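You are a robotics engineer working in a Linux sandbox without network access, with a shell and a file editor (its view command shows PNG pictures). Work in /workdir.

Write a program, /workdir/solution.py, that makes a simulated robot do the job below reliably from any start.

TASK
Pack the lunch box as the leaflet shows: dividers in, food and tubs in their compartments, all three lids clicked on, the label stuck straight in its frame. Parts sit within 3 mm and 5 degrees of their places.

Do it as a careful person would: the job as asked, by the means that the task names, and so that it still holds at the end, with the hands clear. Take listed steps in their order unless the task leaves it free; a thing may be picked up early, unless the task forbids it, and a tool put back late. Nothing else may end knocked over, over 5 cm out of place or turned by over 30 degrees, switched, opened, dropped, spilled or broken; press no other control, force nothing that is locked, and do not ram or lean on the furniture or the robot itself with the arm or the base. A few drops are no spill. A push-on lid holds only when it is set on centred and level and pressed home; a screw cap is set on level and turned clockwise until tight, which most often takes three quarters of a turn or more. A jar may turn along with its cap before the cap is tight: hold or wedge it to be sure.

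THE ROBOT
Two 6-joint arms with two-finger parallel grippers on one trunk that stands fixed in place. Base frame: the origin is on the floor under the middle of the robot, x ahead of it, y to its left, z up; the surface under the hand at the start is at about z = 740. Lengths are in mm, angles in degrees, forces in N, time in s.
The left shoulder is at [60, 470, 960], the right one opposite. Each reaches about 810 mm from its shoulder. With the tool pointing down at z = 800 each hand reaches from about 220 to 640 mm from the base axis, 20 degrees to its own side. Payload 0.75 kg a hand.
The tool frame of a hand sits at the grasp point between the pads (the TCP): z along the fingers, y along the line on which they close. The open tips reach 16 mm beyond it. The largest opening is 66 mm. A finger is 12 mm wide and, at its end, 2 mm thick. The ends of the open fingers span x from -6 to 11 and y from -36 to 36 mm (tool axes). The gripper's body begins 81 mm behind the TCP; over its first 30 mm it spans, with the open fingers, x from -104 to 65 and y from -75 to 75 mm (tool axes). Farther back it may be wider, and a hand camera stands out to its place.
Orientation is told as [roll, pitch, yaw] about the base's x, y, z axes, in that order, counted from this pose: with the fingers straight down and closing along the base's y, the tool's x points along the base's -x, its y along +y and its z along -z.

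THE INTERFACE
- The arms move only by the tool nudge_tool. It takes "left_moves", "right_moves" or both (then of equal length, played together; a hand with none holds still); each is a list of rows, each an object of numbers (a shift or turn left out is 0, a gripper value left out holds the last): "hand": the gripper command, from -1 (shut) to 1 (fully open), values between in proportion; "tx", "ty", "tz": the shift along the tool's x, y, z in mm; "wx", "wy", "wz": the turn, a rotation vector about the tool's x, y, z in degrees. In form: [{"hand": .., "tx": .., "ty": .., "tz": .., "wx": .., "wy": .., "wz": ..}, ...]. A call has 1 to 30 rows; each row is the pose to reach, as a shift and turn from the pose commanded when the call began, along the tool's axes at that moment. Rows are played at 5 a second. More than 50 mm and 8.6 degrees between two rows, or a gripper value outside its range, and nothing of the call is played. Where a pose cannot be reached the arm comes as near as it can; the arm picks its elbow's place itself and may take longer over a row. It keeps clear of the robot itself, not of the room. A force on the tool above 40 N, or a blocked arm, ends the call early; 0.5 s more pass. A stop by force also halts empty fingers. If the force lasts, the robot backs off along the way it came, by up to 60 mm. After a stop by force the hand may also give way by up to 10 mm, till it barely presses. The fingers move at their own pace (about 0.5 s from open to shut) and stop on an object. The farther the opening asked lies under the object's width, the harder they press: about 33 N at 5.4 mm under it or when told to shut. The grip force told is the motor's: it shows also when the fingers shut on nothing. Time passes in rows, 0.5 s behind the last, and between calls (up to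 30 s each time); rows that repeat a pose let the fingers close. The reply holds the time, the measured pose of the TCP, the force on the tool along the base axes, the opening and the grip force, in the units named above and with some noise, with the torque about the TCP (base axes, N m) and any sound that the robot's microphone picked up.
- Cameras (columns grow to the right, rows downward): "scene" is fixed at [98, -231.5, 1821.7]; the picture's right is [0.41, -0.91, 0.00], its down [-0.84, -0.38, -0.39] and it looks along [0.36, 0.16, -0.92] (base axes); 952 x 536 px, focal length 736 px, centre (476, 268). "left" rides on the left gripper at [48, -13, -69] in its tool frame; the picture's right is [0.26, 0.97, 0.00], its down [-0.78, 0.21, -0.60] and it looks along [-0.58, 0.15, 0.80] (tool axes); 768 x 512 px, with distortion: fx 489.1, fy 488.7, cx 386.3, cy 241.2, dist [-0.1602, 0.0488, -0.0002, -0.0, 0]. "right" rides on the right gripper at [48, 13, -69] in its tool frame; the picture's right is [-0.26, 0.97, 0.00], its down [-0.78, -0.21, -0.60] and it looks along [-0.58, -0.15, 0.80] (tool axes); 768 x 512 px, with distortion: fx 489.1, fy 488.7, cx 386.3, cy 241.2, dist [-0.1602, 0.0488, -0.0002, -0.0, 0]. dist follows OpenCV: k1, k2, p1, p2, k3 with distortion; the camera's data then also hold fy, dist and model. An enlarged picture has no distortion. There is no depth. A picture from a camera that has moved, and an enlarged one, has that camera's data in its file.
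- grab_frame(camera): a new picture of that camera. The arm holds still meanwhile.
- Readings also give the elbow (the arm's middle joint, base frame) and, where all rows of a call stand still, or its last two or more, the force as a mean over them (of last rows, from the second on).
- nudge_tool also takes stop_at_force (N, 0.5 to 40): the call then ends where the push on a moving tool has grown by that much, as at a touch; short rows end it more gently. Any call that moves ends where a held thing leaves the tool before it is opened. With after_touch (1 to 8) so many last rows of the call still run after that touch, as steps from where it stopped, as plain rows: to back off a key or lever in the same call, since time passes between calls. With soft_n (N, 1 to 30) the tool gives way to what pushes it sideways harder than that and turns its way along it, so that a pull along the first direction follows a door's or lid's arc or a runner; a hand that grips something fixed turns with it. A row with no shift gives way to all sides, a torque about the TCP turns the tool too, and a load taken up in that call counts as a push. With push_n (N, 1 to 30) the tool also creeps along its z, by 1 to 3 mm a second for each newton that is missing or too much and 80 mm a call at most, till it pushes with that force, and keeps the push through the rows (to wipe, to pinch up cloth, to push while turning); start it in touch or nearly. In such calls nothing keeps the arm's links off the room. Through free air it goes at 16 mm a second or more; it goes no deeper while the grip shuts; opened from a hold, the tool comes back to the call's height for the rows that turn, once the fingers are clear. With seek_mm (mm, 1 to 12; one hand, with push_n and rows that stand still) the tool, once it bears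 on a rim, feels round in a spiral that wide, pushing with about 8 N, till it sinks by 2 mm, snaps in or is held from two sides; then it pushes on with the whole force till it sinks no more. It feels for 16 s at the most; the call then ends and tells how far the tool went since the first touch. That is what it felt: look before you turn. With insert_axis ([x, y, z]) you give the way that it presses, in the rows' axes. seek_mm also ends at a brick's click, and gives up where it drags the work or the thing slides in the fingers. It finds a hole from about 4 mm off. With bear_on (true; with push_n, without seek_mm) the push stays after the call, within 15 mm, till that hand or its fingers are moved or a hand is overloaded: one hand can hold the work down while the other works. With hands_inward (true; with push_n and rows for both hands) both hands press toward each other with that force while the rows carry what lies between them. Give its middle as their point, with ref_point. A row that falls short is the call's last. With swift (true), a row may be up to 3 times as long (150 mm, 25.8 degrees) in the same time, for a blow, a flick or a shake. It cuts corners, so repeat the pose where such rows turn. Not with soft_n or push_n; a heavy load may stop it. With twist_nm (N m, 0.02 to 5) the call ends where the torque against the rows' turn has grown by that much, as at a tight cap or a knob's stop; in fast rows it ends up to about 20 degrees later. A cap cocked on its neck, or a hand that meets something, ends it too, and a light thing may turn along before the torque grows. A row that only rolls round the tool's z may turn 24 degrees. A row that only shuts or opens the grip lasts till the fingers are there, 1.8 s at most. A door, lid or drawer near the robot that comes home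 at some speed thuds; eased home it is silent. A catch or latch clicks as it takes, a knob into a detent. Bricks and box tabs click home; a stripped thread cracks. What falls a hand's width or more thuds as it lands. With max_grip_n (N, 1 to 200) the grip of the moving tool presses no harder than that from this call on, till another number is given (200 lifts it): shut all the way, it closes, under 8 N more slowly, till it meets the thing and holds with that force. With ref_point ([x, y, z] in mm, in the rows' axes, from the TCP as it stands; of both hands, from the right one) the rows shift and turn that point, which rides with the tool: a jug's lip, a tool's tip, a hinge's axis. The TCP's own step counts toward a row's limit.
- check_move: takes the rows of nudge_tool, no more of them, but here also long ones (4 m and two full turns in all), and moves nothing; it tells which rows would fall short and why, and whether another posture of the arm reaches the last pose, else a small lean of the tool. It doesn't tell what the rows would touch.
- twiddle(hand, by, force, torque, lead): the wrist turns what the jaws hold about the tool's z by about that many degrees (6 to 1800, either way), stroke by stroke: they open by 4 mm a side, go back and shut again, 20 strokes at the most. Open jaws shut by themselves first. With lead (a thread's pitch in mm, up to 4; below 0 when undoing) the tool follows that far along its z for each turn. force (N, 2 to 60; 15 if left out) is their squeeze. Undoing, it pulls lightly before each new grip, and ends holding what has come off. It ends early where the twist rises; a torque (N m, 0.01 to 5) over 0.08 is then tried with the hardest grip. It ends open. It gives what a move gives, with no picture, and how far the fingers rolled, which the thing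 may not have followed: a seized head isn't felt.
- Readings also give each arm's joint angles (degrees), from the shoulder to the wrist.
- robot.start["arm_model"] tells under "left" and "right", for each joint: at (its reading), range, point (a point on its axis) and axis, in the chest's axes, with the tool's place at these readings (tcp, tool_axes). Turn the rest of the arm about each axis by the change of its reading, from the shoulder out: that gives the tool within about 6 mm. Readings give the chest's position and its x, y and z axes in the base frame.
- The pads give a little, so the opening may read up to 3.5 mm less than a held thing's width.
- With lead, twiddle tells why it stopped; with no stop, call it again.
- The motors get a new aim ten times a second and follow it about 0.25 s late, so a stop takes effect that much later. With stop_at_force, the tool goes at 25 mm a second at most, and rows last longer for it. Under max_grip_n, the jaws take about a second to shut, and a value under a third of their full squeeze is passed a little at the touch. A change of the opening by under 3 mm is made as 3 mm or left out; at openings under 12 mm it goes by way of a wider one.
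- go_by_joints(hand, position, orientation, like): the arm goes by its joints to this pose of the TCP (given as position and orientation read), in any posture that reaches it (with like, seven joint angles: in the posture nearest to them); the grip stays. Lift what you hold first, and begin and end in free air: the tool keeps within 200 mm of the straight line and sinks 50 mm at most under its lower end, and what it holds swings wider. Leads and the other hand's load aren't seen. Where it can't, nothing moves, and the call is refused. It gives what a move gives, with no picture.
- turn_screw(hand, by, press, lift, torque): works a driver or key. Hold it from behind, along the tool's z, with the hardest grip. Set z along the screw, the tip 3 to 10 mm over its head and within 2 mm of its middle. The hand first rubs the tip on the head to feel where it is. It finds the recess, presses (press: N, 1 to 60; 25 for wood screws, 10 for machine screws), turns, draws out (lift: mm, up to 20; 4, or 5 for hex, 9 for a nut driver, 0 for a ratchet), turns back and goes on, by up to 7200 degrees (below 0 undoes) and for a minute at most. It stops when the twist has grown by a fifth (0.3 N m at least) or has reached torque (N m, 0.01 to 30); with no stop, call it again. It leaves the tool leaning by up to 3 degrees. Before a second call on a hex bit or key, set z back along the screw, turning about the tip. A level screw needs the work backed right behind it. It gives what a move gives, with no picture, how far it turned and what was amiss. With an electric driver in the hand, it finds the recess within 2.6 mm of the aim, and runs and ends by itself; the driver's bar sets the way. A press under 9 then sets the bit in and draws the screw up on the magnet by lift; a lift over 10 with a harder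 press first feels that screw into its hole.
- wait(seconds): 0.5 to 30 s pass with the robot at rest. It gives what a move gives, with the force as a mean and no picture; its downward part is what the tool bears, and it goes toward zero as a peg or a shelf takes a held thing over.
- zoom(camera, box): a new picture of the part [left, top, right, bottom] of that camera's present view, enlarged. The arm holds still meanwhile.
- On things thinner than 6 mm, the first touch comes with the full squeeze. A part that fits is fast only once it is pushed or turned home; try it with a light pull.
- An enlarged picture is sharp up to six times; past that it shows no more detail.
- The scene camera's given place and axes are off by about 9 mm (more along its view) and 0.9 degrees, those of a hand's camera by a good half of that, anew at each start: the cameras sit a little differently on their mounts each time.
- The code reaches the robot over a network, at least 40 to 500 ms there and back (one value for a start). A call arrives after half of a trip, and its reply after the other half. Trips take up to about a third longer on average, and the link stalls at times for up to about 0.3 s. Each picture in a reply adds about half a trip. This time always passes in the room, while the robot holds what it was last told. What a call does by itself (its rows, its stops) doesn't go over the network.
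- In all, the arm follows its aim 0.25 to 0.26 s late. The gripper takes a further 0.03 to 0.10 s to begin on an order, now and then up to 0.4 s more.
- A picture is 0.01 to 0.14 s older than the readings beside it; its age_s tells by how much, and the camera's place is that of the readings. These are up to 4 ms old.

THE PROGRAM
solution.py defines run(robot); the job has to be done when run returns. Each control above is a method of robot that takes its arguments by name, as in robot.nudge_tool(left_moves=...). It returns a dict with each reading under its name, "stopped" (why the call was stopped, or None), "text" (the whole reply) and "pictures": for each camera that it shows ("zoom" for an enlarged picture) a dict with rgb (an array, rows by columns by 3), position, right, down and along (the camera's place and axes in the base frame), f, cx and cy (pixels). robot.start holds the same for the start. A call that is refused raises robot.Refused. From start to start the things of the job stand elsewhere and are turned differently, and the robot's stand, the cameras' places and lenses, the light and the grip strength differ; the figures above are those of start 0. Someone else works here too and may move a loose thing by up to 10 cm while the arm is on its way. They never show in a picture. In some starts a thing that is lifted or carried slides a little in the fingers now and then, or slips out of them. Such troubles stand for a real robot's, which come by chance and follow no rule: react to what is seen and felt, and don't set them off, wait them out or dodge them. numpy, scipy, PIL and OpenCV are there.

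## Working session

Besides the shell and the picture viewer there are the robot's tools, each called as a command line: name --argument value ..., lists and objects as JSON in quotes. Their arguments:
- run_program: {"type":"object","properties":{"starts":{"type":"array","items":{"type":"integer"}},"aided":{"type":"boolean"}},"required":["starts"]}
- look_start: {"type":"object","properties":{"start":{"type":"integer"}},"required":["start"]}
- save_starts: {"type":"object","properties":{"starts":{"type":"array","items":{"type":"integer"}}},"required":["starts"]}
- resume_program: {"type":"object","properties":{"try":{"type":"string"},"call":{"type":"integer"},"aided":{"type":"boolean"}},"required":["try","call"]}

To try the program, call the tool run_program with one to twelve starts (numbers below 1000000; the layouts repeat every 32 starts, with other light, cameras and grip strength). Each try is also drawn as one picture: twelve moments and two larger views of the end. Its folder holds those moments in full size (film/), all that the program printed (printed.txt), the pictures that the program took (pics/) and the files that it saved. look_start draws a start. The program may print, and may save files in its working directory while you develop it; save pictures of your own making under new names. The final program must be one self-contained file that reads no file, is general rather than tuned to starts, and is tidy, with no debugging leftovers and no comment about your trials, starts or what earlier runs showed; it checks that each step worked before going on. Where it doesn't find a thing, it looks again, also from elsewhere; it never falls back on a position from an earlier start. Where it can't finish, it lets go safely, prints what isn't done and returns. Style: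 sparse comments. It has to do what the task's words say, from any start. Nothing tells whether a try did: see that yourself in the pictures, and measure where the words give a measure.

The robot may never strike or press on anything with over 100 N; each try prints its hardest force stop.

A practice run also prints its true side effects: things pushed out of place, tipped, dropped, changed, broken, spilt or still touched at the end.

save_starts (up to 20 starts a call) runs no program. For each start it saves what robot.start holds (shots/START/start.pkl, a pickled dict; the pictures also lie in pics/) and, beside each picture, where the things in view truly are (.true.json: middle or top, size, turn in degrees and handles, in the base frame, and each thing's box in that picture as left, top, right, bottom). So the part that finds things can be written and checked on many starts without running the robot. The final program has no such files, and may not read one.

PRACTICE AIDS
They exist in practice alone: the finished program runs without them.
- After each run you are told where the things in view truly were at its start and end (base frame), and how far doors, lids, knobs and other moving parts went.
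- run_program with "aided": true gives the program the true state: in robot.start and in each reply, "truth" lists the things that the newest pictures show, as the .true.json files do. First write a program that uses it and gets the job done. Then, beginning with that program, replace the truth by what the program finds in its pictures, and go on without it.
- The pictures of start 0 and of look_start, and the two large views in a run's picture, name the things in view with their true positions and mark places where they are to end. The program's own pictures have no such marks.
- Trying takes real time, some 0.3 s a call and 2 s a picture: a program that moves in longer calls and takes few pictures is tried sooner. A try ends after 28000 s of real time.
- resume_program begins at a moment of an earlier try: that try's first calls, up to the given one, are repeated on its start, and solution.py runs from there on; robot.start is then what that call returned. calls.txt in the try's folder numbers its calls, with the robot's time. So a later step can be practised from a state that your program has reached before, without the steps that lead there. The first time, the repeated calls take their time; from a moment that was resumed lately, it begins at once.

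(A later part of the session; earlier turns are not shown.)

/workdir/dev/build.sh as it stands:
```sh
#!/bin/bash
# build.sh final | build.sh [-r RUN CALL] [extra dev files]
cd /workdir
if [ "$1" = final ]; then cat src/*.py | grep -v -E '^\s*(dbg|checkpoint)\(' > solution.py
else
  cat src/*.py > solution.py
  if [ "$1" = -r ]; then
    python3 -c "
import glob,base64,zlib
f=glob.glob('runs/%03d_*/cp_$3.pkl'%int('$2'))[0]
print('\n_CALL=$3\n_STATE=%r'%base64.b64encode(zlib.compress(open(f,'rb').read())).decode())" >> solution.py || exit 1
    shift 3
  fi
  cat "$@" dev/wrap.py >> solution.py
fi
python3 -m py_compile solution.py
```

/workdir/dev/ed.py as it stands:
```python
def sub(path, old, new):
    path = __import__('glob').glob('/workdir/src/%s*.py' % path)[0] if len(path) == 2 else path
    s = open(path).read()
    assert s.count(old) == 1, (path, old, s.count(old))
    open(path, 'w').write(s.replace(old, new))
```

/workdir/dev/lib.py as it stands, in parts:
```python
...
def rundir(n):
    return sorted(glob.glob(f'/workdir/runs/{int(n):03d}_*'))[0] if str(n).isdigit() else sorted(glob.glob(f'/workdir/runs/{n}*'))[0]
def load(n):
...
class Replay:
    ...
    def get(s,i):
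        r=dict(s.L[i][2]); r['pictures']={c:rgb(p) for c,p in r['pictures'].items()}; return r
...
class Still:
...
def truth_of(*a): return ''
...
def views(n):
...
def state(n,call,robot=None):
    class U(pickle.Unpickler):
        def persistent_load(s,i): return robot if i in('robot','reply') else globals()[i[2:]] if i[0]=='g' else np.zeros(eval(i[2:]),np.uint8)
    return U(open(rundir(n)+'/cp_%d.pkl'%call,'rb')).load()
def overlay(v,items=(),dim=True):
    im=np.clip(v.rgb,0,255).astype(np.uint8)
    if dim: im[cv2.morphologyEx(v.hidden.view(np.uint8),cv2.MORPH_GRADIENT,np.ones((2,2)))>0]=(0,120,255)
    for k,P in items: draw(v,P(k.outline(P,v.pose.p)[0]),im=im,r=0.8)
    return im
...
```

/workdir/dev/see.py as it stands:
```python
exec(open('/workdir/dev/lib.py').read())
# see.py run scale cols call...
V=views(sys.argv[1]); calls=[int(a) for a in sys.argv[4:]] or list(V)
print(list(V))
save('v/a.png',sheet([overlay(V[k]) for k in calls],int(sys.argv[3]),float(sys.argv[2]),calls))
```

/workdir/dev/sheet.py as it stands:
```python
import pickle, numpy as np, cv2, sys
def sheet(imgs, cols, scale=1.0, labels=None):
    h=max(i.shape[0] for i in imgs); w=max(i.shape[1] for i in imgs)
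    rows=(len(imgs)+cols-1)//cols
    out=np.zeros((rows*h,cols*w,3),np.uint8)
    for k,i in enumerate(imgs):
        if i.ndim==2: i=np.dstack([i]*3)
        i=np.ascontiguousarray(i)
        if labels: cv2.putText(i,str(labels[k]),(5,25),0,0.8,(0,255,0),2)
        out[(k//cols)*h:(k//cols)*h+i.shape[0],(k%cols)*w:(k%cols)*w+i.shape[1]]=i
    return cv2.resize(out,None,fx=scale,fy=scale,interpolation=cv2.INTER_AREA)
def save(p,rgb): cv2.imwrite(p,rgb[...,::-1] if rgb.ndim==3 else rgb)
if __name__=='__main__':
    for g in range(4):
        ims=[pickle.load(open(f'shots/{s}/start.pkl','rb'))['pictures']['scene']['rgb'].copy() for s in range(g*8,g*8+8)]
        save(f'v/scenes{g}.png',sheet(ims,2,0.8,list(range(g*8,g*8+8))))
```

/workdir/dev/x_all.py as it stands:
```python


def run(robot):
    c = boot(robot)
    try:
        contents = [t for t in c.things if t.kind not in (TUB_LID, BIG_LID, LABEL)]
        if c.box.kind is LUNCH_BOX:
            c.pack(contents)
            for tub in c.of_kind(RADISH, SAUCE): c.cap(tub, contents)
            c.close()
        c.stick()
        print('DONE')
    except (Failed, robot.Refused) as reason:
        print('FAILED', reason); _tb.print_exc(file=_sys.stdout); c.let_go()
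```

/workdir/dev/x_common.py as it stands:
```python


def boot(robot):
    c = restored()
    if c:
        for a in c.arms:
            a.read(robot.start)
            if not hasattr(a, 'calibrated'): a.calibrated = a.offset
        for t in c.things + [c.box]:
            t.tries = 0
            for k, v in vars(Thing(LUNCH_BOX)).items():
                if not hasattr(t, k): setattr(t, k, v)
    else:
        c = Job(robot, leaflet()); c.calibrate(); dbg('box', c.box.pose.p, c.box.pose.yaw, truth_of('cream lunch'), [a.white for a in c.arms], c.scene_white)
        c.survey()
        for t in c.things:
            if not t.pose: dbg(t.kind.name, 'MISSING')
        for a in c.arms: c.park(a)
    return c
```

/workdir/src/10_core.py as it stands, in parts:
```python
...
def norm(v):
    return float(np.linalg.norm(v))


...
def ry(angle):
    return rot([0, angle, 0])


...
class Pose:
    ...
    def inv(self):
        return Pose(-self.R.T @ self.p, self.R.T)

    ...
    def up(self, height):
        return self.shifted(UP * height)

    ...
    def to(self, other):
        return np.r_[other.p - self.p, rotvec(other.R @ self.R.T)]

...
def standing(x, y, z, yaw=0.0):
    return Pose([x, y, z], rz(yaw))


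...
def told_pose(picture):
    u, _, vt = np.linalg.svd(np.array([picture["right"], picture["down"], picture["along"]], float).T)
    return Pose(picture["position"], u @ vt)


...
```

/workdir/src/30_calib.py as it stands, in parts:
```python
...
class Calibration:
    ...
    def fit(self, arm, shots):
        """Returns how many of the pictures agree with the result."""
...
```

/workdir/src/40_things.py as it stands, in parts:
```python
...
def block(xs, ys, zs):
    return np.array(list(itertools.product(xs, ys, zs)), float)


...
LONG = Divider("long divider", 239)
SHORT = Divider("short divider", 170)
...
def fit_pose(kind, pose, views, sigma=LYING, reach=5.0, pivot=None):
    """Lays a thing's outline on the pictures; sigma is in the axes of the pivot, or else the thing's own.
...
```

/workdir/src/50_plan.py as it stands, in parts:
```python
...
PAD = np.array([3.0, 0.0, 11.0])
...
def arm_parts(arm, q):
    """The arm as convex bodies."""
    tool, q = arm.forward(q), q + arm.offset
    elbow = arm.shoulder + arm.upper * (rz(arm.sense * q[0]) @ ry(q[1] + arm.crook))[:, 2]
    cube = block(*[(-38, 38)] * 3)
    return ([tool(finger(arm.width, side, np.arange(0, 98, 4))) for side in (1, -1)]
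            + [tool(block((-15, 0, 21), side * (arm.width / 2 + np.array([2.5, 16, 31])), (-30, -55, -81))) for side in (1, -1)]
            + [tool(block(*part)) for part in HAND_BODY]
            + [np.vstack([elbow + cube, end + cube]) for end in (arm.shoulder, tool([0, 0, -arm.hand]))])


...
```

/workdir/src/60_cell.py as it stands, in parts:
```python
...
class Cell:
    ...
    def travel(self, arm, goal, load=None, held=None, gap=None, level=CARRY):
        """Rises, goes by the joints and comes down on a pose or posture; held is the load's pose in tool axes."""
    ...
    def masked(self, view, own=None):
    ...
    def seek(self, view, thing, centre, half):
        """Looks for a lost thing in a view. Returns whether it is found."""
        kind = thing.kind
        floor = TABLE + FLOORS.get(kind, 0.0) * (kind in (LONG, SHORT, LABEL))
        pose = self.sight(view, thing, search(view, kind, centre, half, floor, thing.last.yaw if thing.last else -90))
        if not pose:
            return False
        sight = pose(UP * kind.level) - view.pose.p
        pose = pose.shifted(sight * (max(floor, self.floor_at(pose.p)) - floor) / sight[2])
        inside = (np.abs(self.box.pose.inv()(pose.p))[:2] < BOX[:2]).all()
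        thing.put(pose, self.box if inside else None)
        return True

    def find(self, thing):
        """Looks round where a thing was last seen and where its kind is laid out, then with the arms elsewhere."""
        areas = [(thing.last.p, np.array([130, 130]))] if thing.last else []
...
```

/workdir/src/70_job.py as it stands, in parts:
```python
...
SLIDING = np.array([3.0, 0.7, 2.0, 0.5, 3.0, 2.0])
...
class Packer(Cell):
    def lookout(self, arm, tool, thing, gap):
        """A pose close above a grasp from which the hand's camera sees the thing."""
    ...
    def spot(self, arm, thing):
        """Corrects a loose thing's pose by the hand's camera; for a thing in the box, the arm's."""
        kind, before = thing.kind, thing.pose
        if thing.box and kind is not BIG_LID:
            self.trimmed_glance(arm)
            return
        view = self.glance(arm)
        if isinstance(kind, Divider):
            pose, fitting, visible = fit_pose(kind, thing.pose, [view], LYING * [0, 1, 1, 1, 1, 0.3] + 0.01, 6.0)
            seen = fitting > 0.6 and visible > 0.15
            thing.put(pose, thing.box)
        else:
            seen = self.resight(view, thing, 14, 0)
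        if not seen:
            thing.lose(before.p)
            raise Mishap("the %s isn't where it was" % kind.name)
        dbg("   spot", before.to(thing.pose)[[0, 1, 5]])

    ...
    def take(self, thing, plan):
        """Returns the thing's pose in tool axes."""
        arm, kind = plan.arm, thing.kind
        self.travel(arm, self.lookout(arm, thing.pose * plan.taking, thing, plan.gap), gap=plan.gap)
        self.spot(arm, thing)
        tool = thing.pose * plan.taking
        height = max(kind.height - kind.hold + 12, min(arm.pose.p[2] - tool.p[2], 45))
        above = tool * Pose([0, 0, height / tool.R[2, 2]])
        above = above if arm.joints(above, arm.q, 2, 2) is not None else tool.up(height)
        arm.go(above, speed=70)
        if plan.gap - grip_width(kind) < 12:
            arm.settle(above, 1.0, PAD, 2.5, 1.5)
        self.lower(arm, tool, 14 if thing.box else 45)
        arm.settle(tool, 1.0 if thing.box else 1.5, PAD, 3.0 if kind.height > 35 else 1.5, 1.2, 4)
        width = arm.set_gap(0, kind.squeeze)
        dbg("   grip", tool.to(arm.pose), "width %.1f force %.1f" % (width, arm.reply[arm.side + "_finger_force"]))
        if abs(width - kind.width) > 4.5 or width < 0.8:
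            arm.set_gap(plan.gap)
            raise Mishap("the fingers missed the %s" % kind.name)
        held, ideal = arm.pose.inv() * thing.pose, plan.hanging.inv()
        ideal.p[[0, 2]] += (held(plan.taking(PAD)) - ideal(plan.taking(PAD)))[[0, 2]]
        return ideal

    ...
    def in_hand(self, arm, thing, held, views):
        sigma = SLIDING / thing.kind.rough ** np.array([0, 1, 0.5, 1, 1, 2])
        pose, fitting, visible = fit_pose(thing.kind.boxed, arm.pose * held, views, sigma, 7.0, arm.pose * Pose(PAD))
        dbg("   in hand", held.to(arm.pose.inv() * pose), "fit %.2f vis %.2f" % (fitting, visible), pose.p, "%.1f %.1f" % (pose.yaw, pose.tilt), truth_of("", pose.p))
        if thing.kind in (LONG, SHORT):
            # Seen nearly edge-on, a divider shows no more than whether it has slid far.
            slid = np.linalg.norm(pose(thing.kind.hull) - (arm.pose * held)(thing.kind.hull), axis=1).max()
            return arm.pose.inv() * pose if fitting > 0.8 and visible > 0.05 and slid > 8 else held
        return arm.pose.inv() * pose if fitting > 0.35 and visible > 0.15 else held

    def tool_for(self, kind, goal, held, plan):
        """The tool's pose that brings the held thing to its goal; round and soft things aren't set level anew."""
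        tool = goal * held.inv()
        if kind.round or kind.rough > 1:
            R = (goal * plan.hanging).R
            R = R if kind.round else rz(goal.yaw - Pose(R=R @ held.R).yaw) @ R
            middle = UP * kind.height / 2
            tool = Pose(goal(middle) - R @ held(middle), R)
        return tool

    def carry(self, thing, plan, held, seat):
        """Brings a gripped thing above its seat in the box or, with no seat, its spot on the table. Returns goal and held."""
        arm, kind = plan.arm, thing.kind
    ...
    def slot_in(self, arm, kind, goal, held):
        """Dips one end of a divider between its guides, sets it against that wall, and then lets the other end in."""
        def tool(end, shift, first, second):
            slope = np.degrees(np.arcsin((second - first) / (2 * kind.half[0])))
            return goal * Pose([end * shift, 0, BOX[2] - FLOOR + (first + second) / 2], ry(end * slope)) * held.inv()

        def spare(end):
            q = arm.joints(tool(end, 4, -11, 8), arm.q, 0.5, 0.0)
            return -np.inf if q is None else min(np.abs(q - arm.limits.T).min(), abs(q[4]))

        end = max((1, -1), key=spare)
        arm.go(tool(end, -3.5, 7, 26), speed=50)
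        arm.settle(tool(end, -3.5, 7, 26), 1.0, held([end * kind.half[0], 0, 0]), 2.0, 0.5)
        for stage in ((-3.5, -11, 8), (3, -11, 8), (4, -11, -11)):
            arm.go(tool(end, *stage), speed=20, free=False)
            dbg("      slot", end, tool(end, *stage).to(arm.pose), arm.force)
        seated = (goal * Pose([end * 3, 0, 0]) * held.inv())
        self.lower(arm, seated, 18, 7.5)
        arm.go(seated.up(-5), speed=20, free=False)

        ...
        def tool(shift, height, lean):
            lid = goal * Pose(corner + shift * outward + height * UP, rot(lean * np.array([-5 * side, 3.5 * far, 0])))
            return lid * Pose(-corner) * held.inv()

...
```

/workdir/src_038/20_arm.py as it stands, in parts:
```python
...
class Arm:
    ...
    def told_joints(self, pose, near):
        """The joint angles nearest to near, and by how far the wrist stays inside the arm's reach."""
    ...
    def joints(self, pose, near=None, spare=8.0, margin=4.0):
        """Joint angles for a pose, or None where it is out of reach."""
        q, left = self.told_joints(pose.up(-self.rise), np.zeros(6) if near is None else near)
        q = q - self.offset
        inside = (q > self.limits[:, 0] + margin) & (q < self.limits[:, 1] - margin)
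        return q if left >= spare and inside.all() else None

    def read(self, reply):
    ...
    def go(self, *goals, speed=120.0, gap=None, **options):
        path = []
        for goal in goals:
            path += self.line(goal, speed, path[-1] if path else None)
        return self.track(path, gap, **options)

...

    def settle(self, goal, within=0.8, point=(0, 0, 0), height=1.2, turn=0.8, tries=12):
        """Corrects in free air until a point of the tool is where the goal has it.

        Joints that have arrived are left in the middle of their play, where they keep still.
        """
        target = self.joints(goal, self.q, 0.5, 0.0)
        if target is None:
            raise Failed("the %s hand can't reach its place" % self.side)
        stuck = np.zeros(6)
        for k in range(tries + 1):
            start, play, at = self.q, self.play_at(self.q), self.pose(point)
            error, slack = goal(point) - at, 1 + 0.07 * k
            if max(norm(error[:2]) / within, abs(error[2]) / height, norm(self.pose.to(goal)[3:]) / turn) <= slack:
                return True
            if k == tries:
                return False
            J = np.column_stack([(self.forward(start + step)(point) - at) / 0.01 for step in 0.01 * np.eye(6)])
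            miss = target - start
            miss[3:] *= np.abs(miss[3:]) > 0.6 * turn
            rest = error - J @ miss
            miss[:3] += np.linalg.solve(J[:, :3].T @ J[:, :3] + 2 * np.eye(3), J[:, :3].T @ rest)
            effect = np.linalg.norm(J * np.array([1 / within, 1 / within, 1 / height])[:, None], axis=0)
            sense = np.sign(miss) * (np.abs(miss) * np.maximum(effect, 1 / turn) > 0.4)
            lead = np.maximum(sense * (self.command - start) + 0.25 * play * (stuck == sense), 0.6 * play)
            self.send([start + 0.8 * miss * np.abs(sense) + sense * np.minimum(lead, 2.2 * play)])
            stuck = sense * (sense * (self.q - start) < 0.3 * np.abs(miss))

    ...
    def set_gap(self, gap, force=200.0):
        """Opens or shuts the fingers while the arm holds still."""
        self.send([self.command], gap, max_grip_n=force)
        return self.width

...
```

```bash
cd /workdir; cat dev/t_hand.py; cat dev/ed.py; cat src/80_lids.py
```

```text
exec(open('/workdir/dev/lib.py').read())
import re
_d=dbg; dbg=lambda *a:None
def cases(n):
    V=views(n); L=load(n); cps=sorted(int(f.split('_')[-1][:-4]) for f in glob.glob(rundir(n)+'/cp_*.pkl')); txt=open(rundir(n)+'/dev.txt').read()
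    c=state(n,cps[0]); v=V[[int(m) for m in re.findall(r'\[(\d+)\]    scene',txt)][-1]]; v.pose=c.scene_pose; c.scene=lambda *a:v; newpose=c.scene_on_box(c.box.pose)
    kind=None
    for line in txt.split('\n'):
        m=re.match(r'\[(\d+)\] (\w.*?) (left|right) (boxed|relay)',line)
        if m: kind={'long divider':LONG,'short divider':SHORT}.get(m[2]); side=m[3]
        m=re.match(r'\[(\d+)\]    in hand .* \[(.*?)\] (\S+) \S+ \[\(',line)
        if m and kind and int(m[1])<135:
            k=int(m[1]); c=state(n,max(x for x in cps if x<k)); arm=getattr(c,side); arm.read(L[k-2][2]); arm.q=arm.told_joints(told_pose(L[k][2]["pictures"][side])*arm.told_mount.inv(),arm.q)[0]; s,h=V[k-1],V[k]; s.pose=newpose
            c.resight(s,c.box,12,4); c.glance=lambda arm:h; h.pose=arm.pose*arm.mount
            b=[t for t in s.truth if 'cream' in t['name']][0]; t=max([t for t in s.truth if t['name']==kind.name],key=lambda t:t['centre'][2])
            est=standing(*map(float,m[2].split()),float(m[3]))
            true=Pose(np.array(t['centre'])+(c.box.pose.p-b['centre'])*[1,1,0],rz(est.yaw)@ry(t['tilt']))*Pose([0,0,-20])
            for th in c.things:
                if th.kind is kind and not th.box: th.lose(); break
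            c.trimmed_glance(arm,true(kind.hull))
            yield k,c,arm,kind,[s,h],true,est
if __name__=='__main__':
  for n in sys.argv[1:]:
    for k,c,arm,kind,vs,true,est in cases(n):
        out=[]
        for x in ([0,0,0,0,0,0],[3,0,0,0,0,0],[0,0,4,0,0,0],[-3,0,-4,0,0,0],[0,0,0,0,4,0],[0,0,0,0,-12,0]):
            piv=Pose(arm.pose(PAD),rz(true.yaw)); prior=piv*Pose(x[:3],rot(x[3:]))*piv.inv()*true
            held=c.in_hand(arm,Thing(kind),arm.pose.inv()*prior,vs); e=true.inv()*arm.pose*held
            out.append('%4.1f %4.1f %4.1f %4.1f'%(*e.p,rotvec(e.R)[1]))
        print(n[4:],k,kind.name[0],'old %4.1f %4.1f %4.1f |'%tuple((true.inv()*est).p),' | '.join(out))
def sub(path, old, new):
    path = __import__('glob').glob('/workdir/src/%s*.py' % path)[0] if len(path) == 2 else path
    s = open(path).read()
    assert s.count(old) == 1, (path, old, s.count(old))
    open(path, 'w').write(s.replace(old, new))


# ---------------------------------------------------------------- lids and label

TIP = np.array([2.5, 0.0, 16.2])
# The label bends at its thirds; it is pinched this deep at its near end.
FOLD, DEPTH = 70 / 3, 10.5


def pinch(turn, flip):
    """The tool's pose about the label's near fold."""
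    R = rz(90 + turn) @ np.array([[0.0, 0, 1], [1, 0, 0], [0, 1, 0]]) @ rz(flip)
    return Pose([0, DEPTH - FOLD, 0], R) * Pose(-TIP)


def peeling(label, grip, slope):
    """The opening, and the tool's poses: before the label, round its end, bending that up, gripping it, and lifted."""
    tangent, fold = np.tan(np.radians(slope)), label * Pose([0, FOLD - 35, 0], rx(-slope))
    depth = 8.5 + 4.5 * tangent
    gap = depth * tangent + 10.5
    around = fold * Pose(rx(slope) @ [0, -FOLD, 0] + [0, FOLD + depth - DEPTH, gap / 2 - 4.5]) * grip
    rise = 4.5 * np.hypot(1, tangent) + FOLD * np.sin(max(0, np.radians(slope) - np.arcsin(min(1, gap / 2 / FOLD))))
    return gap, around * Pose([0, 0, -22]), around, around.up(rise), fold * grip, (fold * grip).up(22)


def laying(frame, grip, steep, slope):
    """The tool's pose at which the label's far edge lies on its line and its far third has this slope.

    Below zero that third lies flat and the middle one comes down too.
    """
    far, middle = max(slope, 0), max((steep + 1.9 * slope) / 2.9, 2)
    return frame * Pose([0, 35, 0] + (rx(-far) + rx(-middle)) @ [0, -FOLD, 0], rx(-steep)) * grip


def level(pose, z):
    return standing(*pose.p[:2], z, pose.yaw)


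class Job(Packer):
    def fingertips(self, point):
        """The arm and the tool's pose that best put the shut fingers on a point from above."""
        options = []
        for arm, pitch in itertools.product(self.arms, (0, 10, 20, 30)):
            tool = Pose(point, rz(bearing(point - arm.shoulder)) @ ry(-pitch) @ DOWNWARD) * Pose(-TIP)
            found = reach_cost(arm, tool, 40)
            if found:
                options.append((found[0] + pitch / 4, len(options), arm, tool))
        if not options:
            raise Failed("no hand reaches the place to press")
        return min(options)[2:]

    def poise(self, point):
        arm, tool = self.fingertips(point)
        self.travel(arm, tool.up(22), gap=0, level=CARRY + 15)
        arm.go(tool.up(7), speed=40)
        arm.settle(tool.up(7), 1.0, TIP, 1.5, 1.5)
        return arm, tool

    def press(self, point):
        """Presses harder and harder on a point until something snaps."""
        arm, tool = self.poise(point)
        q, snaps = arm.joints(tool, arm.q, 0.5, 0.0), arm.snaps
        for force in range(0, 55, 5):
            start, end = arm.command, arm.pressing(q, TIP, force)
            done = arm.send([start + (end - start) * part for part in (0.4, 0.8, 1.0)])
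            dbg("      press", force, tool.to(arm.pose), arm.force)
            if arm.snaps > snaps or not done:
                break
        arm.send([arm.pressing(q, TIP, 0)] * done + [q])
        arm.go(tool.up(20), speed=50)
        self.park(arm)

    def clicked_on(self, lid):
        """Sets a lid on and presses it. Returns whether it was heard to snap."""
        snaps = sum(arm.snaps for arm in self.arms)
        self.fetch(lid)
        view = self.track_box() if lid.kind is TUB_LID else self.scene(lid.pose.p, 140)
        seen = self.resight(view, lid, 10, 4)
        dbg("   lid lies", seen, lid.place.to(lid.seat), true_seat(lid))
        if lid.miss()[0] < (5 if lid.kind is TUB_LID else 20):
            self.press(lid.pose(UP * lid.kind.height))
        return sum(arm.snaps for arm in self.arms) > snaps

    def cap(self, tub, contents):
        """Clicks a round lid on a tub; from then on the two are one thing."""
        lid = self.of_kind(TUB_LID)[0]
        for _ in range(5):
            lid.place = tub.seat.up(25.5)
            if self.clicked_on(lid):
                self.things.remove(lid)
                tub.kind, tub.seat = CAPPED_TUB, level(lid.seat, FLOOR)
                self.inspect()
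                return self.pack(contents)
            self.fetch(lid, aside=True)
            self.inspect()
            self.pack(contents)
        raise Failed("the lid doesn't click on the %s" % tub.kind.name)

    def close(self):
        """Clicks the big lid on; from then on the box is known by the lid's frame."""
        lid = self.of_kind(BIG_LID)[0]
        for _ in range(5):
            if self.clicked_on(lid):
                yaw = self.box.pose.yaw
                self.things = self.of_kind(LABEL)
                self.box.kind = CLOSED_BOX
                self.box.put(standing(*lid.pose.p[:2], TABLE, yaw + wrap(lid.pose.yaw - yaw, 180)))
                return
        raise Failed("the big lid doesn't click on")

    def frame(self):
        return self.box.pose.up(CLOSED_BOX.height)

    def label_plan(self, label):
        """The arm, its grip, and how steep the label's end is as it is taken and as it is laid."""
        solids = self.solids(label) + [Solid(standing(0, 0, 0), 2000, 2000, TABLE)]

        def cost(arm, tools, gap):
            joints = [arm.joints(tool, None, 10, 6) for tool in tools]
            span = min(norm(tool([0, 0, -arm.hand]) - arm.shoulder) for tool in tools)
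            if any(q is None for q in joints) or span < 220 or np.ptp(joints, axis=0).max() > 70:
                return np.inf
            points = hand_points(round(gap))
            room = clearance(tools, points[points[:, 2] < -25], solids).min()
            bend = min(abs(q[4]) for q in joints)
            if room < 6 or bend < 11:
                return np.inf
            return max(0, 18 - room) ** 2 / 12 + max(0, 22 - bend) ** 2 / 15 + max(0, 235 - span) / 5 + (joints[0][5] / 150) ** 4

        options = []
        for arm, turn, flip in itertools.product(self.arms, (0, -12, 12, -24, 24), (180, 0)):
            grip = pinch(turn, flip)
            takes = [(cost(arm, poses, gap) + ((slope - 25) / 14) ** 2, slope) for slope in range(15, 56, 5)
                     for gap, *poses in [peeling(label.pose, grip, slope)]]
            lays = [(cost(arm, [laying(self.frame(), grip, steep, slope) for slope in (steep, -90)], 8)
                     + ((steep - 55 - flip / 30) / 14) ** 2, steep) for steep in range(55, 86, 5)]
            options.append((min(takes)[0] + min(lays)[0] + (turn / 12) ** 2, len(options), arm, grip, min(takes)[1], min(lays)[1]))
        dbg("label plan", min(options)[:2], min(options)[4:])
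        if min(options)[0] == np.inf:
            raise Failed("the label can't be brought to its frame")
        return min(options)[2:]

    def peel(self, label, arm, grip, slope):
        gap, before = peeling(label.pose, grip, slope)[:2]
        self.travel(arm, before, gap=gap, level=CARRY + 30)
        pose, fitting, visible = fit_pose(LABEL, label.pose, [self.glance(arm)], [4, 4, 3, 0.5, 0.5, 2], 9.0)
        dbg("   label", label.pose.to(pose), "fit %.2f vis %.2f" % (fitting, visible), truth_of("label"))
        if fitting < 0.6 or visible < 0.25:
            raise Mishap("the label isn't where it was")
        _, before, around, bending, gripping, lifted = peeling(pose, grip, slope)
        arm.go(before, around * Pose([0, 0, -7]), speed=30)
        arm.settle(around * Pose([0, 0, -7]), 1.5, TIP, 1.5, 1.5)
        arm.go(around, bending, gripping, speed=25, free=False)
        dbg("   pinch", gripping.to(arm.pose), arm.width, self.glance(arm) and truth_of("label"))
        arm.set_gap(0)
        dbg("   pinched", gripping.to(arm.pose), arm.width, self.glance(arm) and truth_of("label"))
        arm.go(lifted, speed=20, free=False)

    def frame_seen(self, views, frame):
        """The frame's pose by its thin lines in these views, or None."""
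        lines = [view.ridges(6, frame.p) for view in views]
        found = search(lines[-1], CLOSED_BOX, frame.p, 10, frame.p[2] - CLOSED_BOX.height, frame.yaw, 3)
        if not found:
            return None
        box, fitting, visible = fit_pose(CLOSED_BOX, found[0][1], lines, [4, 4, 1, 0.02, 0.02, 3], 2.5, found[0][1].up(CLOSED_BOX.height))
        dbg("      frame", frame.to(box * Pose(UP * CLOSED_BOX.height)), "fit %.2f vis %.2f" % (fitting, visible), [round(float(score), 2) for score, _ in found[:3]])
        return box * Pose(UP * CLOSED_BOX.height) if fitting > 0.35 and visible > 0.25 else None

    def label_miss(self, view, frame, slope):
        """Where the label would come to lie, in the frame's axes, by its red band."""
        edge = Pose([0, BAND.half[1], 0])
        tilted = Pose(R=rx(-slope)) * edge.inv()
        band = frame * Pose([0, 35, 0]) * tilted
        for _, pose in search(view, BAND, band.p, 18, band.p[2], band.yaw, 12)[:2]:
            line = frame * level(frame.inv() * pose * edge, 0)
            band, fitting, visible = fit_pose(BAND, line * tilted, [view], [4, 4, 0.4, 5 if slope else 1, 1, 5], 4.0, line)
            miss = level(frame.inv() * band * edge, 0) * Pose([0, -35, 0])
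            dbg("      band", miss.p, "%.1f tilt %.0f fit %.2f vis %.2f" % (miss.yaw, band.tilt, fitting, visible), truth_of("label"), truth_of("cream"))
            if fitting > 0.6 and visible > 0.4:
                return miss
        raise Mishap("the label isn't seen over its frame")

    def lay(self, label, arm, grip, steep):
        """Steers the label while only its far edge touches, lowers it, and lets go once it lies right."""
        frame = aim = self.frame()
        self.travel(arm, laying(aim, grip, steep, steep).up(10), label, (Pose([0, FOLD - 35, 0]) * grip).inv(), level=CARRY + 30)
        views, slope, landings = [], steep - 40, 0
        for step in range(14):
            tool = laying(aim, grip, steep, slope)
            if slope > 0:
                arm.go(*[laying(aim, grip, steep, steep)] * (step == 0), tool, speed=25)
                arm.settle(tool, 0.7 if step else 2.0, TIP, 1.2, 0.8)
            else:
                arm.go(*(laying(aim, grip, steep, part) for part in (6, 0, -12)), tool, speed=15, free=False)
                landings += 1
            views = views[-2:] + [self.glance(arm)]
            frame = self.frame_seen(views, frame) or frame
            miss = self.label_miss(views[-1], frame, max(slope, 0))
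            off = max(norm(miss.p) / 3, abs(miss.yaw) / 5)
            if slope < 0 and (off < 0.55 + 0.1 * landings or step > 10):
                break
            if slope < 0:
                arm.go(*(laying(aim, grip, steep, part) for part in (-12, 0, 14)), speed=15, free=False)
                slope = 14
                continue
            # What the label is off along its length comes of how deep it is gripped.
            aim = level(arm.pose * tool.inv() * aim, frame.p[2]) * miss.inv()
            deeper = np.array([0, (frame.inv() * aim).p[1], 0])
            aim, grip = aim * Pose(-deeper), grip.shifted(deeper)
            slope = -90 if slope < 18 and (off < 0.35 or step > 10) else 14
        arm.set_gap(8)
        away = tool.shifted(aim.R @ [0, -9, 0]) * Pose([0, 0, -12])
        arm.go(away, away.up(25), speed=20)
        label.put(self.frame(), self.box)

    def rub_down(self):
        spots = [self.frame()([x, y, 0]) for y in (FOLD, 0, -FOLD) for x in (-12, 12)]
        arm, first = self.poise(spots[0])
        commands = []
        for spot in spots:
            tool = first.shifted(spot - spots[0])
            above, q = (arm.joints(tool.up(height), arm.q, 0.5, 0.0) for height in (8, 0))
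            commands += [above] * 2 + [arm.pressing(q, TIP, force) for force in (0, 6, 10, 10, 10, 0)] + [above]
        arm.send(commands)
        arm.go(tool.up(25), speed=50)
        self.park(arm)

    def stick(self):
        label, peeled = self.of_kind(LABEL)[0], False
        for _ in range(4):
            checkpoint(self)
            try:
                self.track_box()
                peeled = peeled and not self.resight(self.scene(label.pose.p, 90), label, 8, 4)
                if not peeled:
                    self.update(label)
                    arm, grip, slope, steep = self.label_plan(label)
                    self.peel(label, arm, grip, slope)
                    peeled = True
                self.lay(label, arm, grip, steep)
                break
            except Mishap as mishap:
                dbg("   mishap", mishap)
                self.park(self.right)
                self.park(self.left)
        else:
            raise Failed("the label isn't on the lid")
        self.rub_down()
        view = self.track_box()
        miss = self.label_miss(view, self.frame_seen([view], self.frame()) or self.frame(), 0)
        if norm(miss.p) > 3 or abs(miss.yaw) > 5:
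            raise Failed("the label doesn't lie straight in its frame")

    def let_go(self):
        """Sets down whatever a hand still holds and takes the hands away."""
        for arm in self.arms:
            try:
                if arm.gap == 0 and arm.width > 0.8:
                    arm.go(arm.pose.up(TABLE + 8 - arm.pose(TIP)[2]), speed=25, free=False, stop_at_force=8)
                    arm.set_gap(min(OPENING, arm.width + 12))
                self.park(arm)
            except Failed:
                continue

    def run(self):
        contents = [thing for thing in self.things if thing.kind not in (TUB_LID, BIG_LID, LABEL)]
        self.calibrate()
        self.survey()
        for arm in self.arms:
            self.park(arm)
        self.pack(contents)
        for tub in self.of_kind(RADISH, SAUCE):
            self.cap(tub, contents)
        self.close()
        self.stick()


def leaflet():
    """The things in the order of packing. X runs along the box to the right, Y to the back."""
    return [Thing(LONG), Thing(SHORT, -40, yaw=90), Thing(SHORT, 40, yaw=90),
            Thing(CROQUETTE, -80, 43), Thing(RIB, 0, 43),
            Thing(BITE, 61, 61.5), Thing(BITE, 100, 61.5), Thing(BITE, 80.5, 25),
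            Thing(ROLL, -80, -63), Thing(ROLL, -80, -23),
            Thing(RADISH, 0, -43), Thing(SAUCE, 80, -43), Thing(TUB_LID), Thing(TUB_LID),
            Thing(BIG_LID, z=BOX[2] - SKIRT), Thing(LABEL)]


def run(robot):
    job = Job(robot, leaflet())
    try:
        job.run()
        print("The lunch box is packed, closed and labelled.")
    except (Failed, robot.Refused) as reason:
        print("Not finished: %s." % reason)
        job.let_go()
```

```bash
cd /workdir; python3 - <<'E'
exec(open('dev/ed.py').read())
sub('50','''            + [tool(block((-15, 0, 21), side * (arm.width / 2 + np.array([2.5, 16, 31])), (-30, -55, -81))) for side in (1, -1)]
''','''            + [tool(np.vstack([block((-15, 0, 21), side * (arm.width / 2 + np.array([0.08 * (16 - z), 16, 31])), [z])
                               for z in (-30, -55, -81)])) for side in (1, -1)]
''')
sub('70','''        self.travel(arm, self.lookout(arm, thing.pose * plan.taking, thing, plan.gap), gap=plan.gap)
        self.spot(arm, thing)
''','''        wide = max(plan.gap, 36 * (kind in (LONG, SHORT)))
        self.travel(arm, self.lookout(arm, thing.pose * plan.taking, thing, wide), gap=wide)
        self.spot(arm, thing)
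        if wide > plan.gap:
            arm.set_gap(plan.gap)
''')
sub('70','seen = fitting > 0.6 and visible > 0.15','seen = fitting > 0.6 and visible > 0.06')
sub('70',"arm.settle(tool, 1.0 if thing.box else 1.5, PAD, 3.0 if kind.height > 35 else 1.5, 1.2, 4)","arm.settle(tool, 1.0 if thing.box else 2.2 if kind.height > 35 else 1.5, PAD, 2.5 if kind.height > 35 else 1.5, 1.2, 3)")
sub('20','''    def settle(self, goal, within=0.8, point=(0, 0, 0), height=1.2, turn=0.8, tries=12):
        """Corrects in free air until a point of the tool is where the goal has it.
''','''    def settle(self, goal, within=0.8, point=(0, 0, 0), height=1.2, turn=0.8, patience=10):
        """Corrects in free air until a point of the tool is where the goal has it; the demands ease with each try.
''')
sub('20','''        for k in range(tries + 1):
''','''        for k in range(patience + 9):
''')
sub('20','''goal(point) - at, 1 + 0.07 * k
''','''goal(point) - at, 1 + 0.07 * k + 0.2 * max(0, k - patience)
''')
sub('20','''                return True
            if k == tries:
                return False
''','''                return
''')
sub('70','''        sigma = SLIDING / thing.kind.rough ** np.array([0, 1, 0.5, 1, 1, 2])
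''','''        if thing.kind in (LONG, SHORT):
            return self.pivoted(arm, thing.kind, held, views)
        sigma = SLIDING / thing.kind.rough ** np.array([0, 1, 0.5, 1, 1, 2])
''')
sub('70','''        if thing.kind in (LONG, SHORT):
            # Seen nearly edge-on, a divider shows no more than whether it has slid far.
            slid = np.linalg.norm(pose(thing.kind.hull) - (arm.pose * held)(thing.kind.hull), axis=1).max()
            return arm.pose.inv() * pose if fitting > 0.8 and visible > 0.05 and slid > 8 else held
        return arm.pose.inv() * pose if fitting > 0.35 and visible > 0.15 else held
''','''        return arm.pose.inv() * pose if fitting > 0.35 and visible > 0.15 else held

    def pivoted(self, arm, kind, held, views):
        """Seen nearly edge-on, a divider shows no more than how far it has turned between the pads."""
        def turned_by(angle):
            return Pose(PAD, ry(angle)) * Pose(-PAD) * held

        fits = [fit_pose(kind, arm.pose * turned_by(angle), views, [1.5, 0.6, 1.5, 0.5, 4, 0.7], 3.0, arm.pose * Pose(PAD))
                for angle in (0, -5, 5, -10, 10, -15, 15, -20, 20)]
        pose, fitting, visible = max(fits, key=lambda fit: fit[1] * fit[2])
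        angle = held.to(arm.pose.inv() * pose)[4]
        dbg("   pivoted %.1f fit %.2f vis %.2f" % (angle, fitting, visible), truth_of("", pose.p))
        return turned_by(angle) if fitting > 0.7 and abs(angle) > 3 else held
''')
E
grep -n "settle(" src/*.py | cut -c1-170
cat > dev/t_piv.py <<'E'
exec(open('/workdir/dev/lib.py').read())
import re
out=[]
dbg=lambda *a:out.append(a[0])
for n in sys.argv[1:]:
    V=views(n); L=load(n); cps=sorted(int(f.split('_')[-1][:-4]) for f in glob.glob(rundir(n)+'/cp_*.pkl')); txt=open(rundir(n)+'/dev.txt').read()
    held0=None
    for line in txt.split('\n'):
        m=re.match(r'\[(\d+)\] (\w.*?) (left|right) (boxed|relay)',line)
        if m: kind={'long divider':LONG,'short divider':SHORT}.get(m[2]); side=m[3]; held0=None
        m=re.match(r'\[(\d+)\]    in hand \[(.*?)\] fit .* \[(.*?)\] (\S+) (\S+) \[\(',line)
        if m and kind:
            k=int(m[1]); c=state(n,max(x for x in cps if x<k)); arm=getattr(c,side); arm.read(L[k-2][2]); s,h=V[k-1],V[k]
            arm.q=arm.told_joints(told_pose(L[k][2]["pictures"][side])*arm.told_mount.inv(),arm.q)[0]
            arm.offset=arm.told_joints((h.pose*arm.mount.inv()).up(-arm.rise),arm.q)[0]-arm.q
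            t=max([t for t in s.truth if t['name']==kind.name],key=lambda t:t['centre'][2])
            if held0 is None:
                x=np.array(m[2].split(),float); p=np.array(m[3].split(),float)-arm.pose.R@x[:3]
                held0=arm.pose.inv()*standing(*p,float(m[4]))
            h.hidden[:]=False; c.masked(h,arm)
            out.clear(); held=c.pivoted(arm,kind,held0,[s,h]); a=out[-1]
            c.pivoted(arm,kind,held0,[h])
            print(n[4:],k,kind.name[0],a,'| hand only',out[-1],'| est tilt %.0f true %s'%((arm.pose*held).tilt,t['tilt']))
E
python3 dev/t_piv.py 040_start17 040_start18 040_start46 040_start21 040_start26
```

```text
src/20_arm.py:187:    def settle(self, goal, within=0.8, point=(0, 0, 0), height=1.2, turn=0.8, patience=10):
src/70_job.py:63:            arm.settle(above, 1.0, PAD, 2.5, 1.5)
src/70_job.py:65:        arm.settle(tool, 1.0 if thing.box else 2.2 if kind.height > 35 else 1.5, PAD, 2.5 if kind.height > 35 else 1.5, 1.2, 3)
src/70_job.py:163:            arm.settle(tool.up(9), 0.5, middle, 1.2, 1.0)
src/70_job.py:167:            arm.settle(entry, 1.2, middle, 2.0, 1.2)
src/70_job.py:170:            arm.settle(tool.up(1.5), 0.7 if boxed else 2.5, middle, 1.2, 1.2, 6)
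src/70_job.py:188:        arm.settle(tool(end, -3.5, 7, 26), 1.0, held([end * kind.half[0], 0, 0]), 2.0, 0.5)
src/70_job.py:208:        arm.settle(tool(3, SKIRT + 5, 1), 1.2, held(corner), 1.5, 0.6)
src/80_lids.py:56:        arm.settle(tool.up(7), 1.0, TIP, 1.5, 1.5)
src/80_lids.py:152:        arm.settle(around * Pose([0, 0, -7]), 1.5, TIP, 1.5, 1.5)
src/80_lids.py:192:                arm.settle(tool, 0.7 if step else 2.0, TIP, 1.2, 0.8)
start17 79 l    pivoted -0.8 fit 0.96 vis 0.38 | hand only    pivoted -1.6 fit 1.00 vis 0.09 | est tilt 0 true 1
start17 91 l    pivoted -10.9 fit 0.96 vis 0.38 | hand only    pivoted -12.4 fit 0.92 vis 0.09 | est tilt 10 true 11
start17 112 s    pivoted -0.7 fit 0.95 vis 0.31 | hand only    pivoted -6.4 fit 0.92 vis 0.13 | est tilt 0 true 1
start17 122 s    pivoted -11.4 fit 0.82 vis 0.31 | hand only    pivoted -9.1 fit 0.79 vis 0.18 | est tilt 13 true 15
start17 133 s    pivoted -9.6 fit 0.77 vis 0.35 | hand only    pivoted -17.2 fit 0.92 vis 0.21 | est tilt 5 true 15
start17 144 s    pivoted -13.3 fit 0.93 vis 0.35 | hand only    pivoted -17.2 fit 0.93 vis 0.21 | est tilt 9 true 15
start17 154 s    pivoted -14.3 fit 0.88 vis 0.36 | hand only    pivoted -20.4 fit 0.85 vis 0.22 | est tilt 7 true 16
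start18 85 l    pivoted 0.3 fit 0.98 vis 0.32 | hand only    pivoted 0.2 fit 1.00 vis 0.07 | est tilt 0 true 0
start18 99 l    pivoted 10.8 fit 0.97 vis 0.31 | hand only    pivoted 1.6 fit 1.00 vis 0.07 | est tilt 10 true 10
start18 114 l    pivoted 10.5 fit 0.98 vis 0.31 | hand only    pivoted 1.7 fit 1.00 vis 0.07 | est tilt 10 true 9
start18 129 l    pivoted 10.8 fit 0.98 vis 0.31 | hand only    pivoted 4.3 fit 1.00 vis 0.07 | est tilt 10 true 10
start18 139 l    pivoted 10.8 fit 0.99 vis 0.31 | hand only    pivoted 1.2 fit 1.00 vis 0.07 | est tilt 11 true 10
start46 81 l    pivoted -2.7 fit 0.99 vis 0.31 | hand only    pivoted -8.4 fit 1.00 vis 0.09 | est tilt 0 true 2
start46 102 s    pivoted -0.4 fit 1.00 vis 0.33 | hand only    pivoted -2.0 fit 1.00 vis 0.13 | est tilt 0 true 1
start46 127 s    pivoted -0.1 fit 0.91 vis 0.31 | hand only    pivoted 0.1 fit 0.59 vis 0.13 | est tilt 0 true 0
start46 138 s    pivoted -14.8 fit 0.87 vis 0.21 | hand only    pivoted -15.0 fit 0.76 vis 0.12 | est tilt 14 true 15
start46 148 s    pivoted -19.8 fit 0.93 vis 0.17 | hand only    pivoted -9.5 fit 0.82 vis 0.13 | est tilt 19 true 19
start46 161 s    pivoted -15.9 fit 0.86 vis 0.20 | hand only    pivoted -10.3 fit 0.68 vis 0.13 | est tilt 15 true 16
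start46 172 s    pivoted -15.6 fit 0.87 vis 0.20 | hand only    pivoted -5.1 fit 0.68 vis 0.13 | est tilt 15 true 15
start21 79 l    pivoted -1.0 fit 0.98 vis 0.25 | hand only    pivoted -5.8 fit 1.00 vis 0.07 | est tilt 0 true 1
start21 100 s    pivoted 0.6 fit 0.96 vis 0.23 | hand only    pivoted 0.8 fit 0.94 vis 0.10 | est tilt 0 true 1
start21 121 s    pivoted 0.8 fit 0.98 vis 0.28 | hand only    pivoted 0.7 fit 0.94 vis 0.10 | est tilt 0 true 1
start26 102 l    pivoted 0.2 fit 0.98 vis 0.31 | hand only    pivoted -4.0 fit 1.00 vis 0.06 | est tilt 0 true 1
start26 124 s    pivoted 0.1 fit 1.00 vis 0.29 | hand only    pivoted -2.2 fit 1.00 vis 0.07 | est tilt 0 true 1
start26 149 s    pivoted 0.7 fit 0.99 vis 0.30 | hand only    pivoted -8.0 fit 1.00 vis 0.09 | est tilt 0 true 0
```

```bash
cd /workdir; python3 - <<'E'
exec(open('dev/ed.py').read())
sub('70','''        return turned_by(angle) if fitting > 0.7 and abs(angle) > 3 else held
''','''        if fitting < 0.7 or visible < 0.15 or abs(angle) < 3:
            return held
        # An end that stands very high has lain on the wall, so it reaches farther than was thought.
        return turned_by(angle) * Pose([4 * np.sign(pose.R[2, 0]) * (abs(angle) > 8), 0, 0])
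''')
sub('70','''            q = arm.joints(tool(end, 4, -11, 8), arm.q, 0.5, 0.0)
''','''            q = arm.joints(tool(end, 5, -10, 9), arm.q, 0.5, 0.0)
''')
sub('70','''        arm.go(tool(end, -3.5, 7, 26), speed=50)
        arm.settle(tool(end, -3.5, 7, 26), 1.0, held([end * kind.half[0], 0, 0]), 2.0, 0.5)
        for stage in ((-3.5, -11, 8), (3, -11, 8), (4, -11, -11)):
''','''        arm.go(tool(end, -5, 7, 26), speed=50)
        arm.settle(tool(end, -5, 7, 26), 1.0, held([end * kind.half[0], 0, 0]), 2.0, 0.5, 6)
        for stage in ((-5, -10, 9), (4.5, -10, 9), (5, -11, -11)):
''')
E
python3 dev/see.py 040_start18 0.5 3 68 85 >/dev/null; cat > dev/t_mask.py <<'E'
exec(open('/workdir/dev/lib.py').read())
ims=[]
for n,cp,k,side in (('040_start18',65,68,'right'),('040_start18',65,85,'right'),('040_start46',65,68,'right')):
    V=views(n); L=load(n); c=state(n,cp,Still(L[0][2])); arm=getattr(c,side); arm.read(L[k-1][2] if 'right_width' in L[k-1][2] else L[k-2][2]); v=V[k]; v.pose=arm.pose*arm.mount; v.hidden[:]=False; c.masked(v,arm); ims.append(overlay(v))
n='038_start0'; V=views(n); L=load(n); ks=[k for k in V if L[k][1].get('camera') in('left','right') and k>150]
cps=sorted(int(f.split('_')[-1][:-4]) for f in glob.glob(rundir(n)+'/cp_*.pkl')); c=state(n,cps[0],Still(L[0][2]))
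for k in ks[:30:5]:
    arm=getattr(c,L[k][1]['camera']); j=max(i for i in range(k) if 'right_width' in L[i][2]); arm.read(L[j][2]); v=V[k]; v.pose=arm.pose*arm.mount; v.hidden[:]=False; c.masked(v,arm); ims.append(overlay(v))
save('v/a.png',sheet(ims,3,0.62,list(range(9))))
E
python3 dev/t_mask.py && echo ok
```

```text
ok
```

View /workdir/v/a.png

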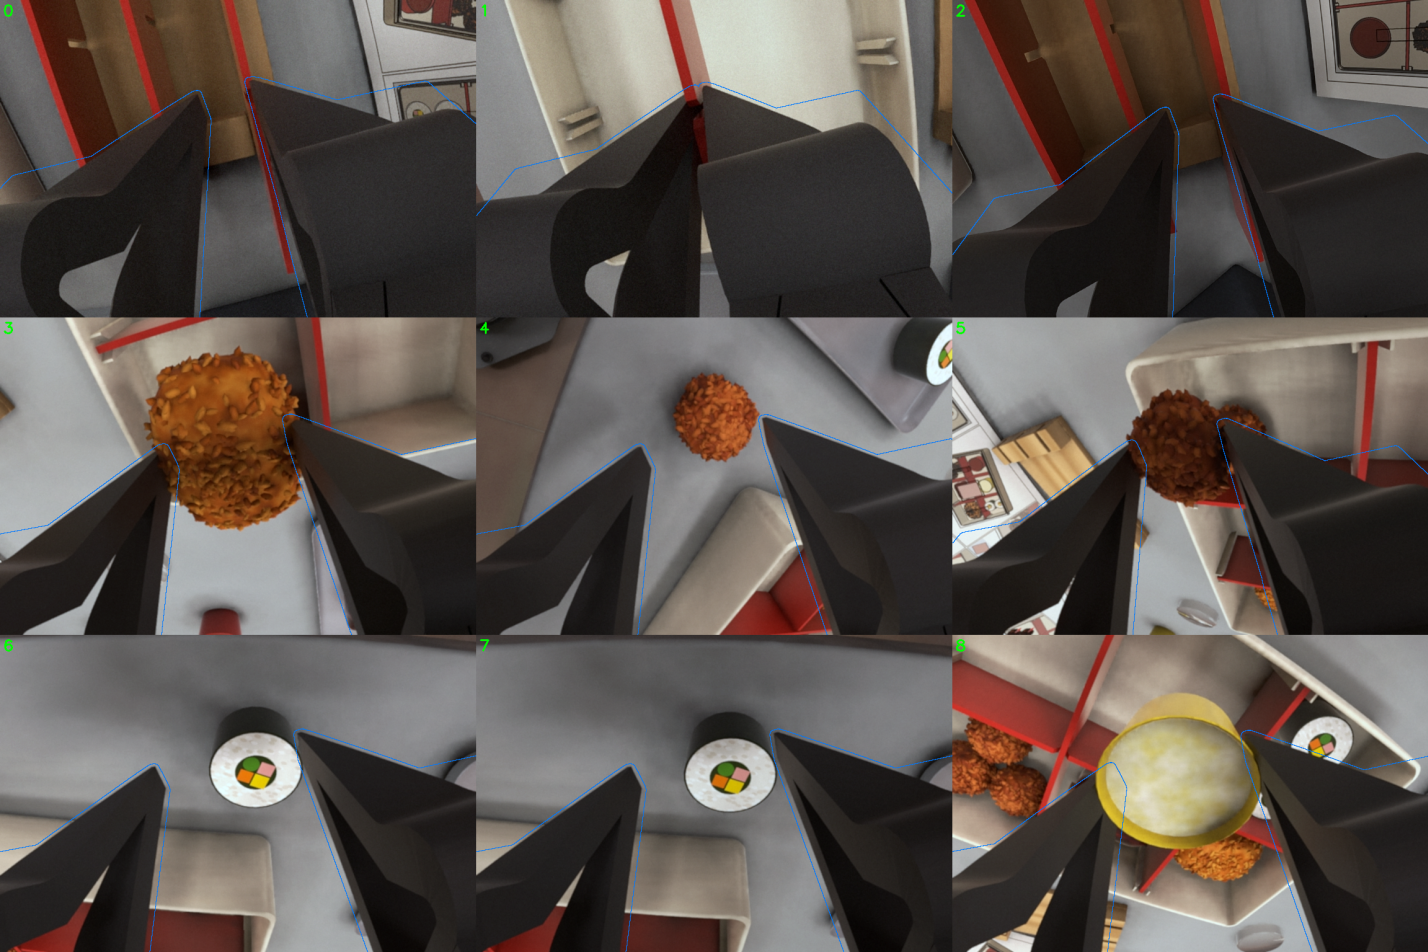

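```bash
cd /workdir; dev/build.sh dev/x_common.py dev/x_all.py
```

```text
(no output)
```

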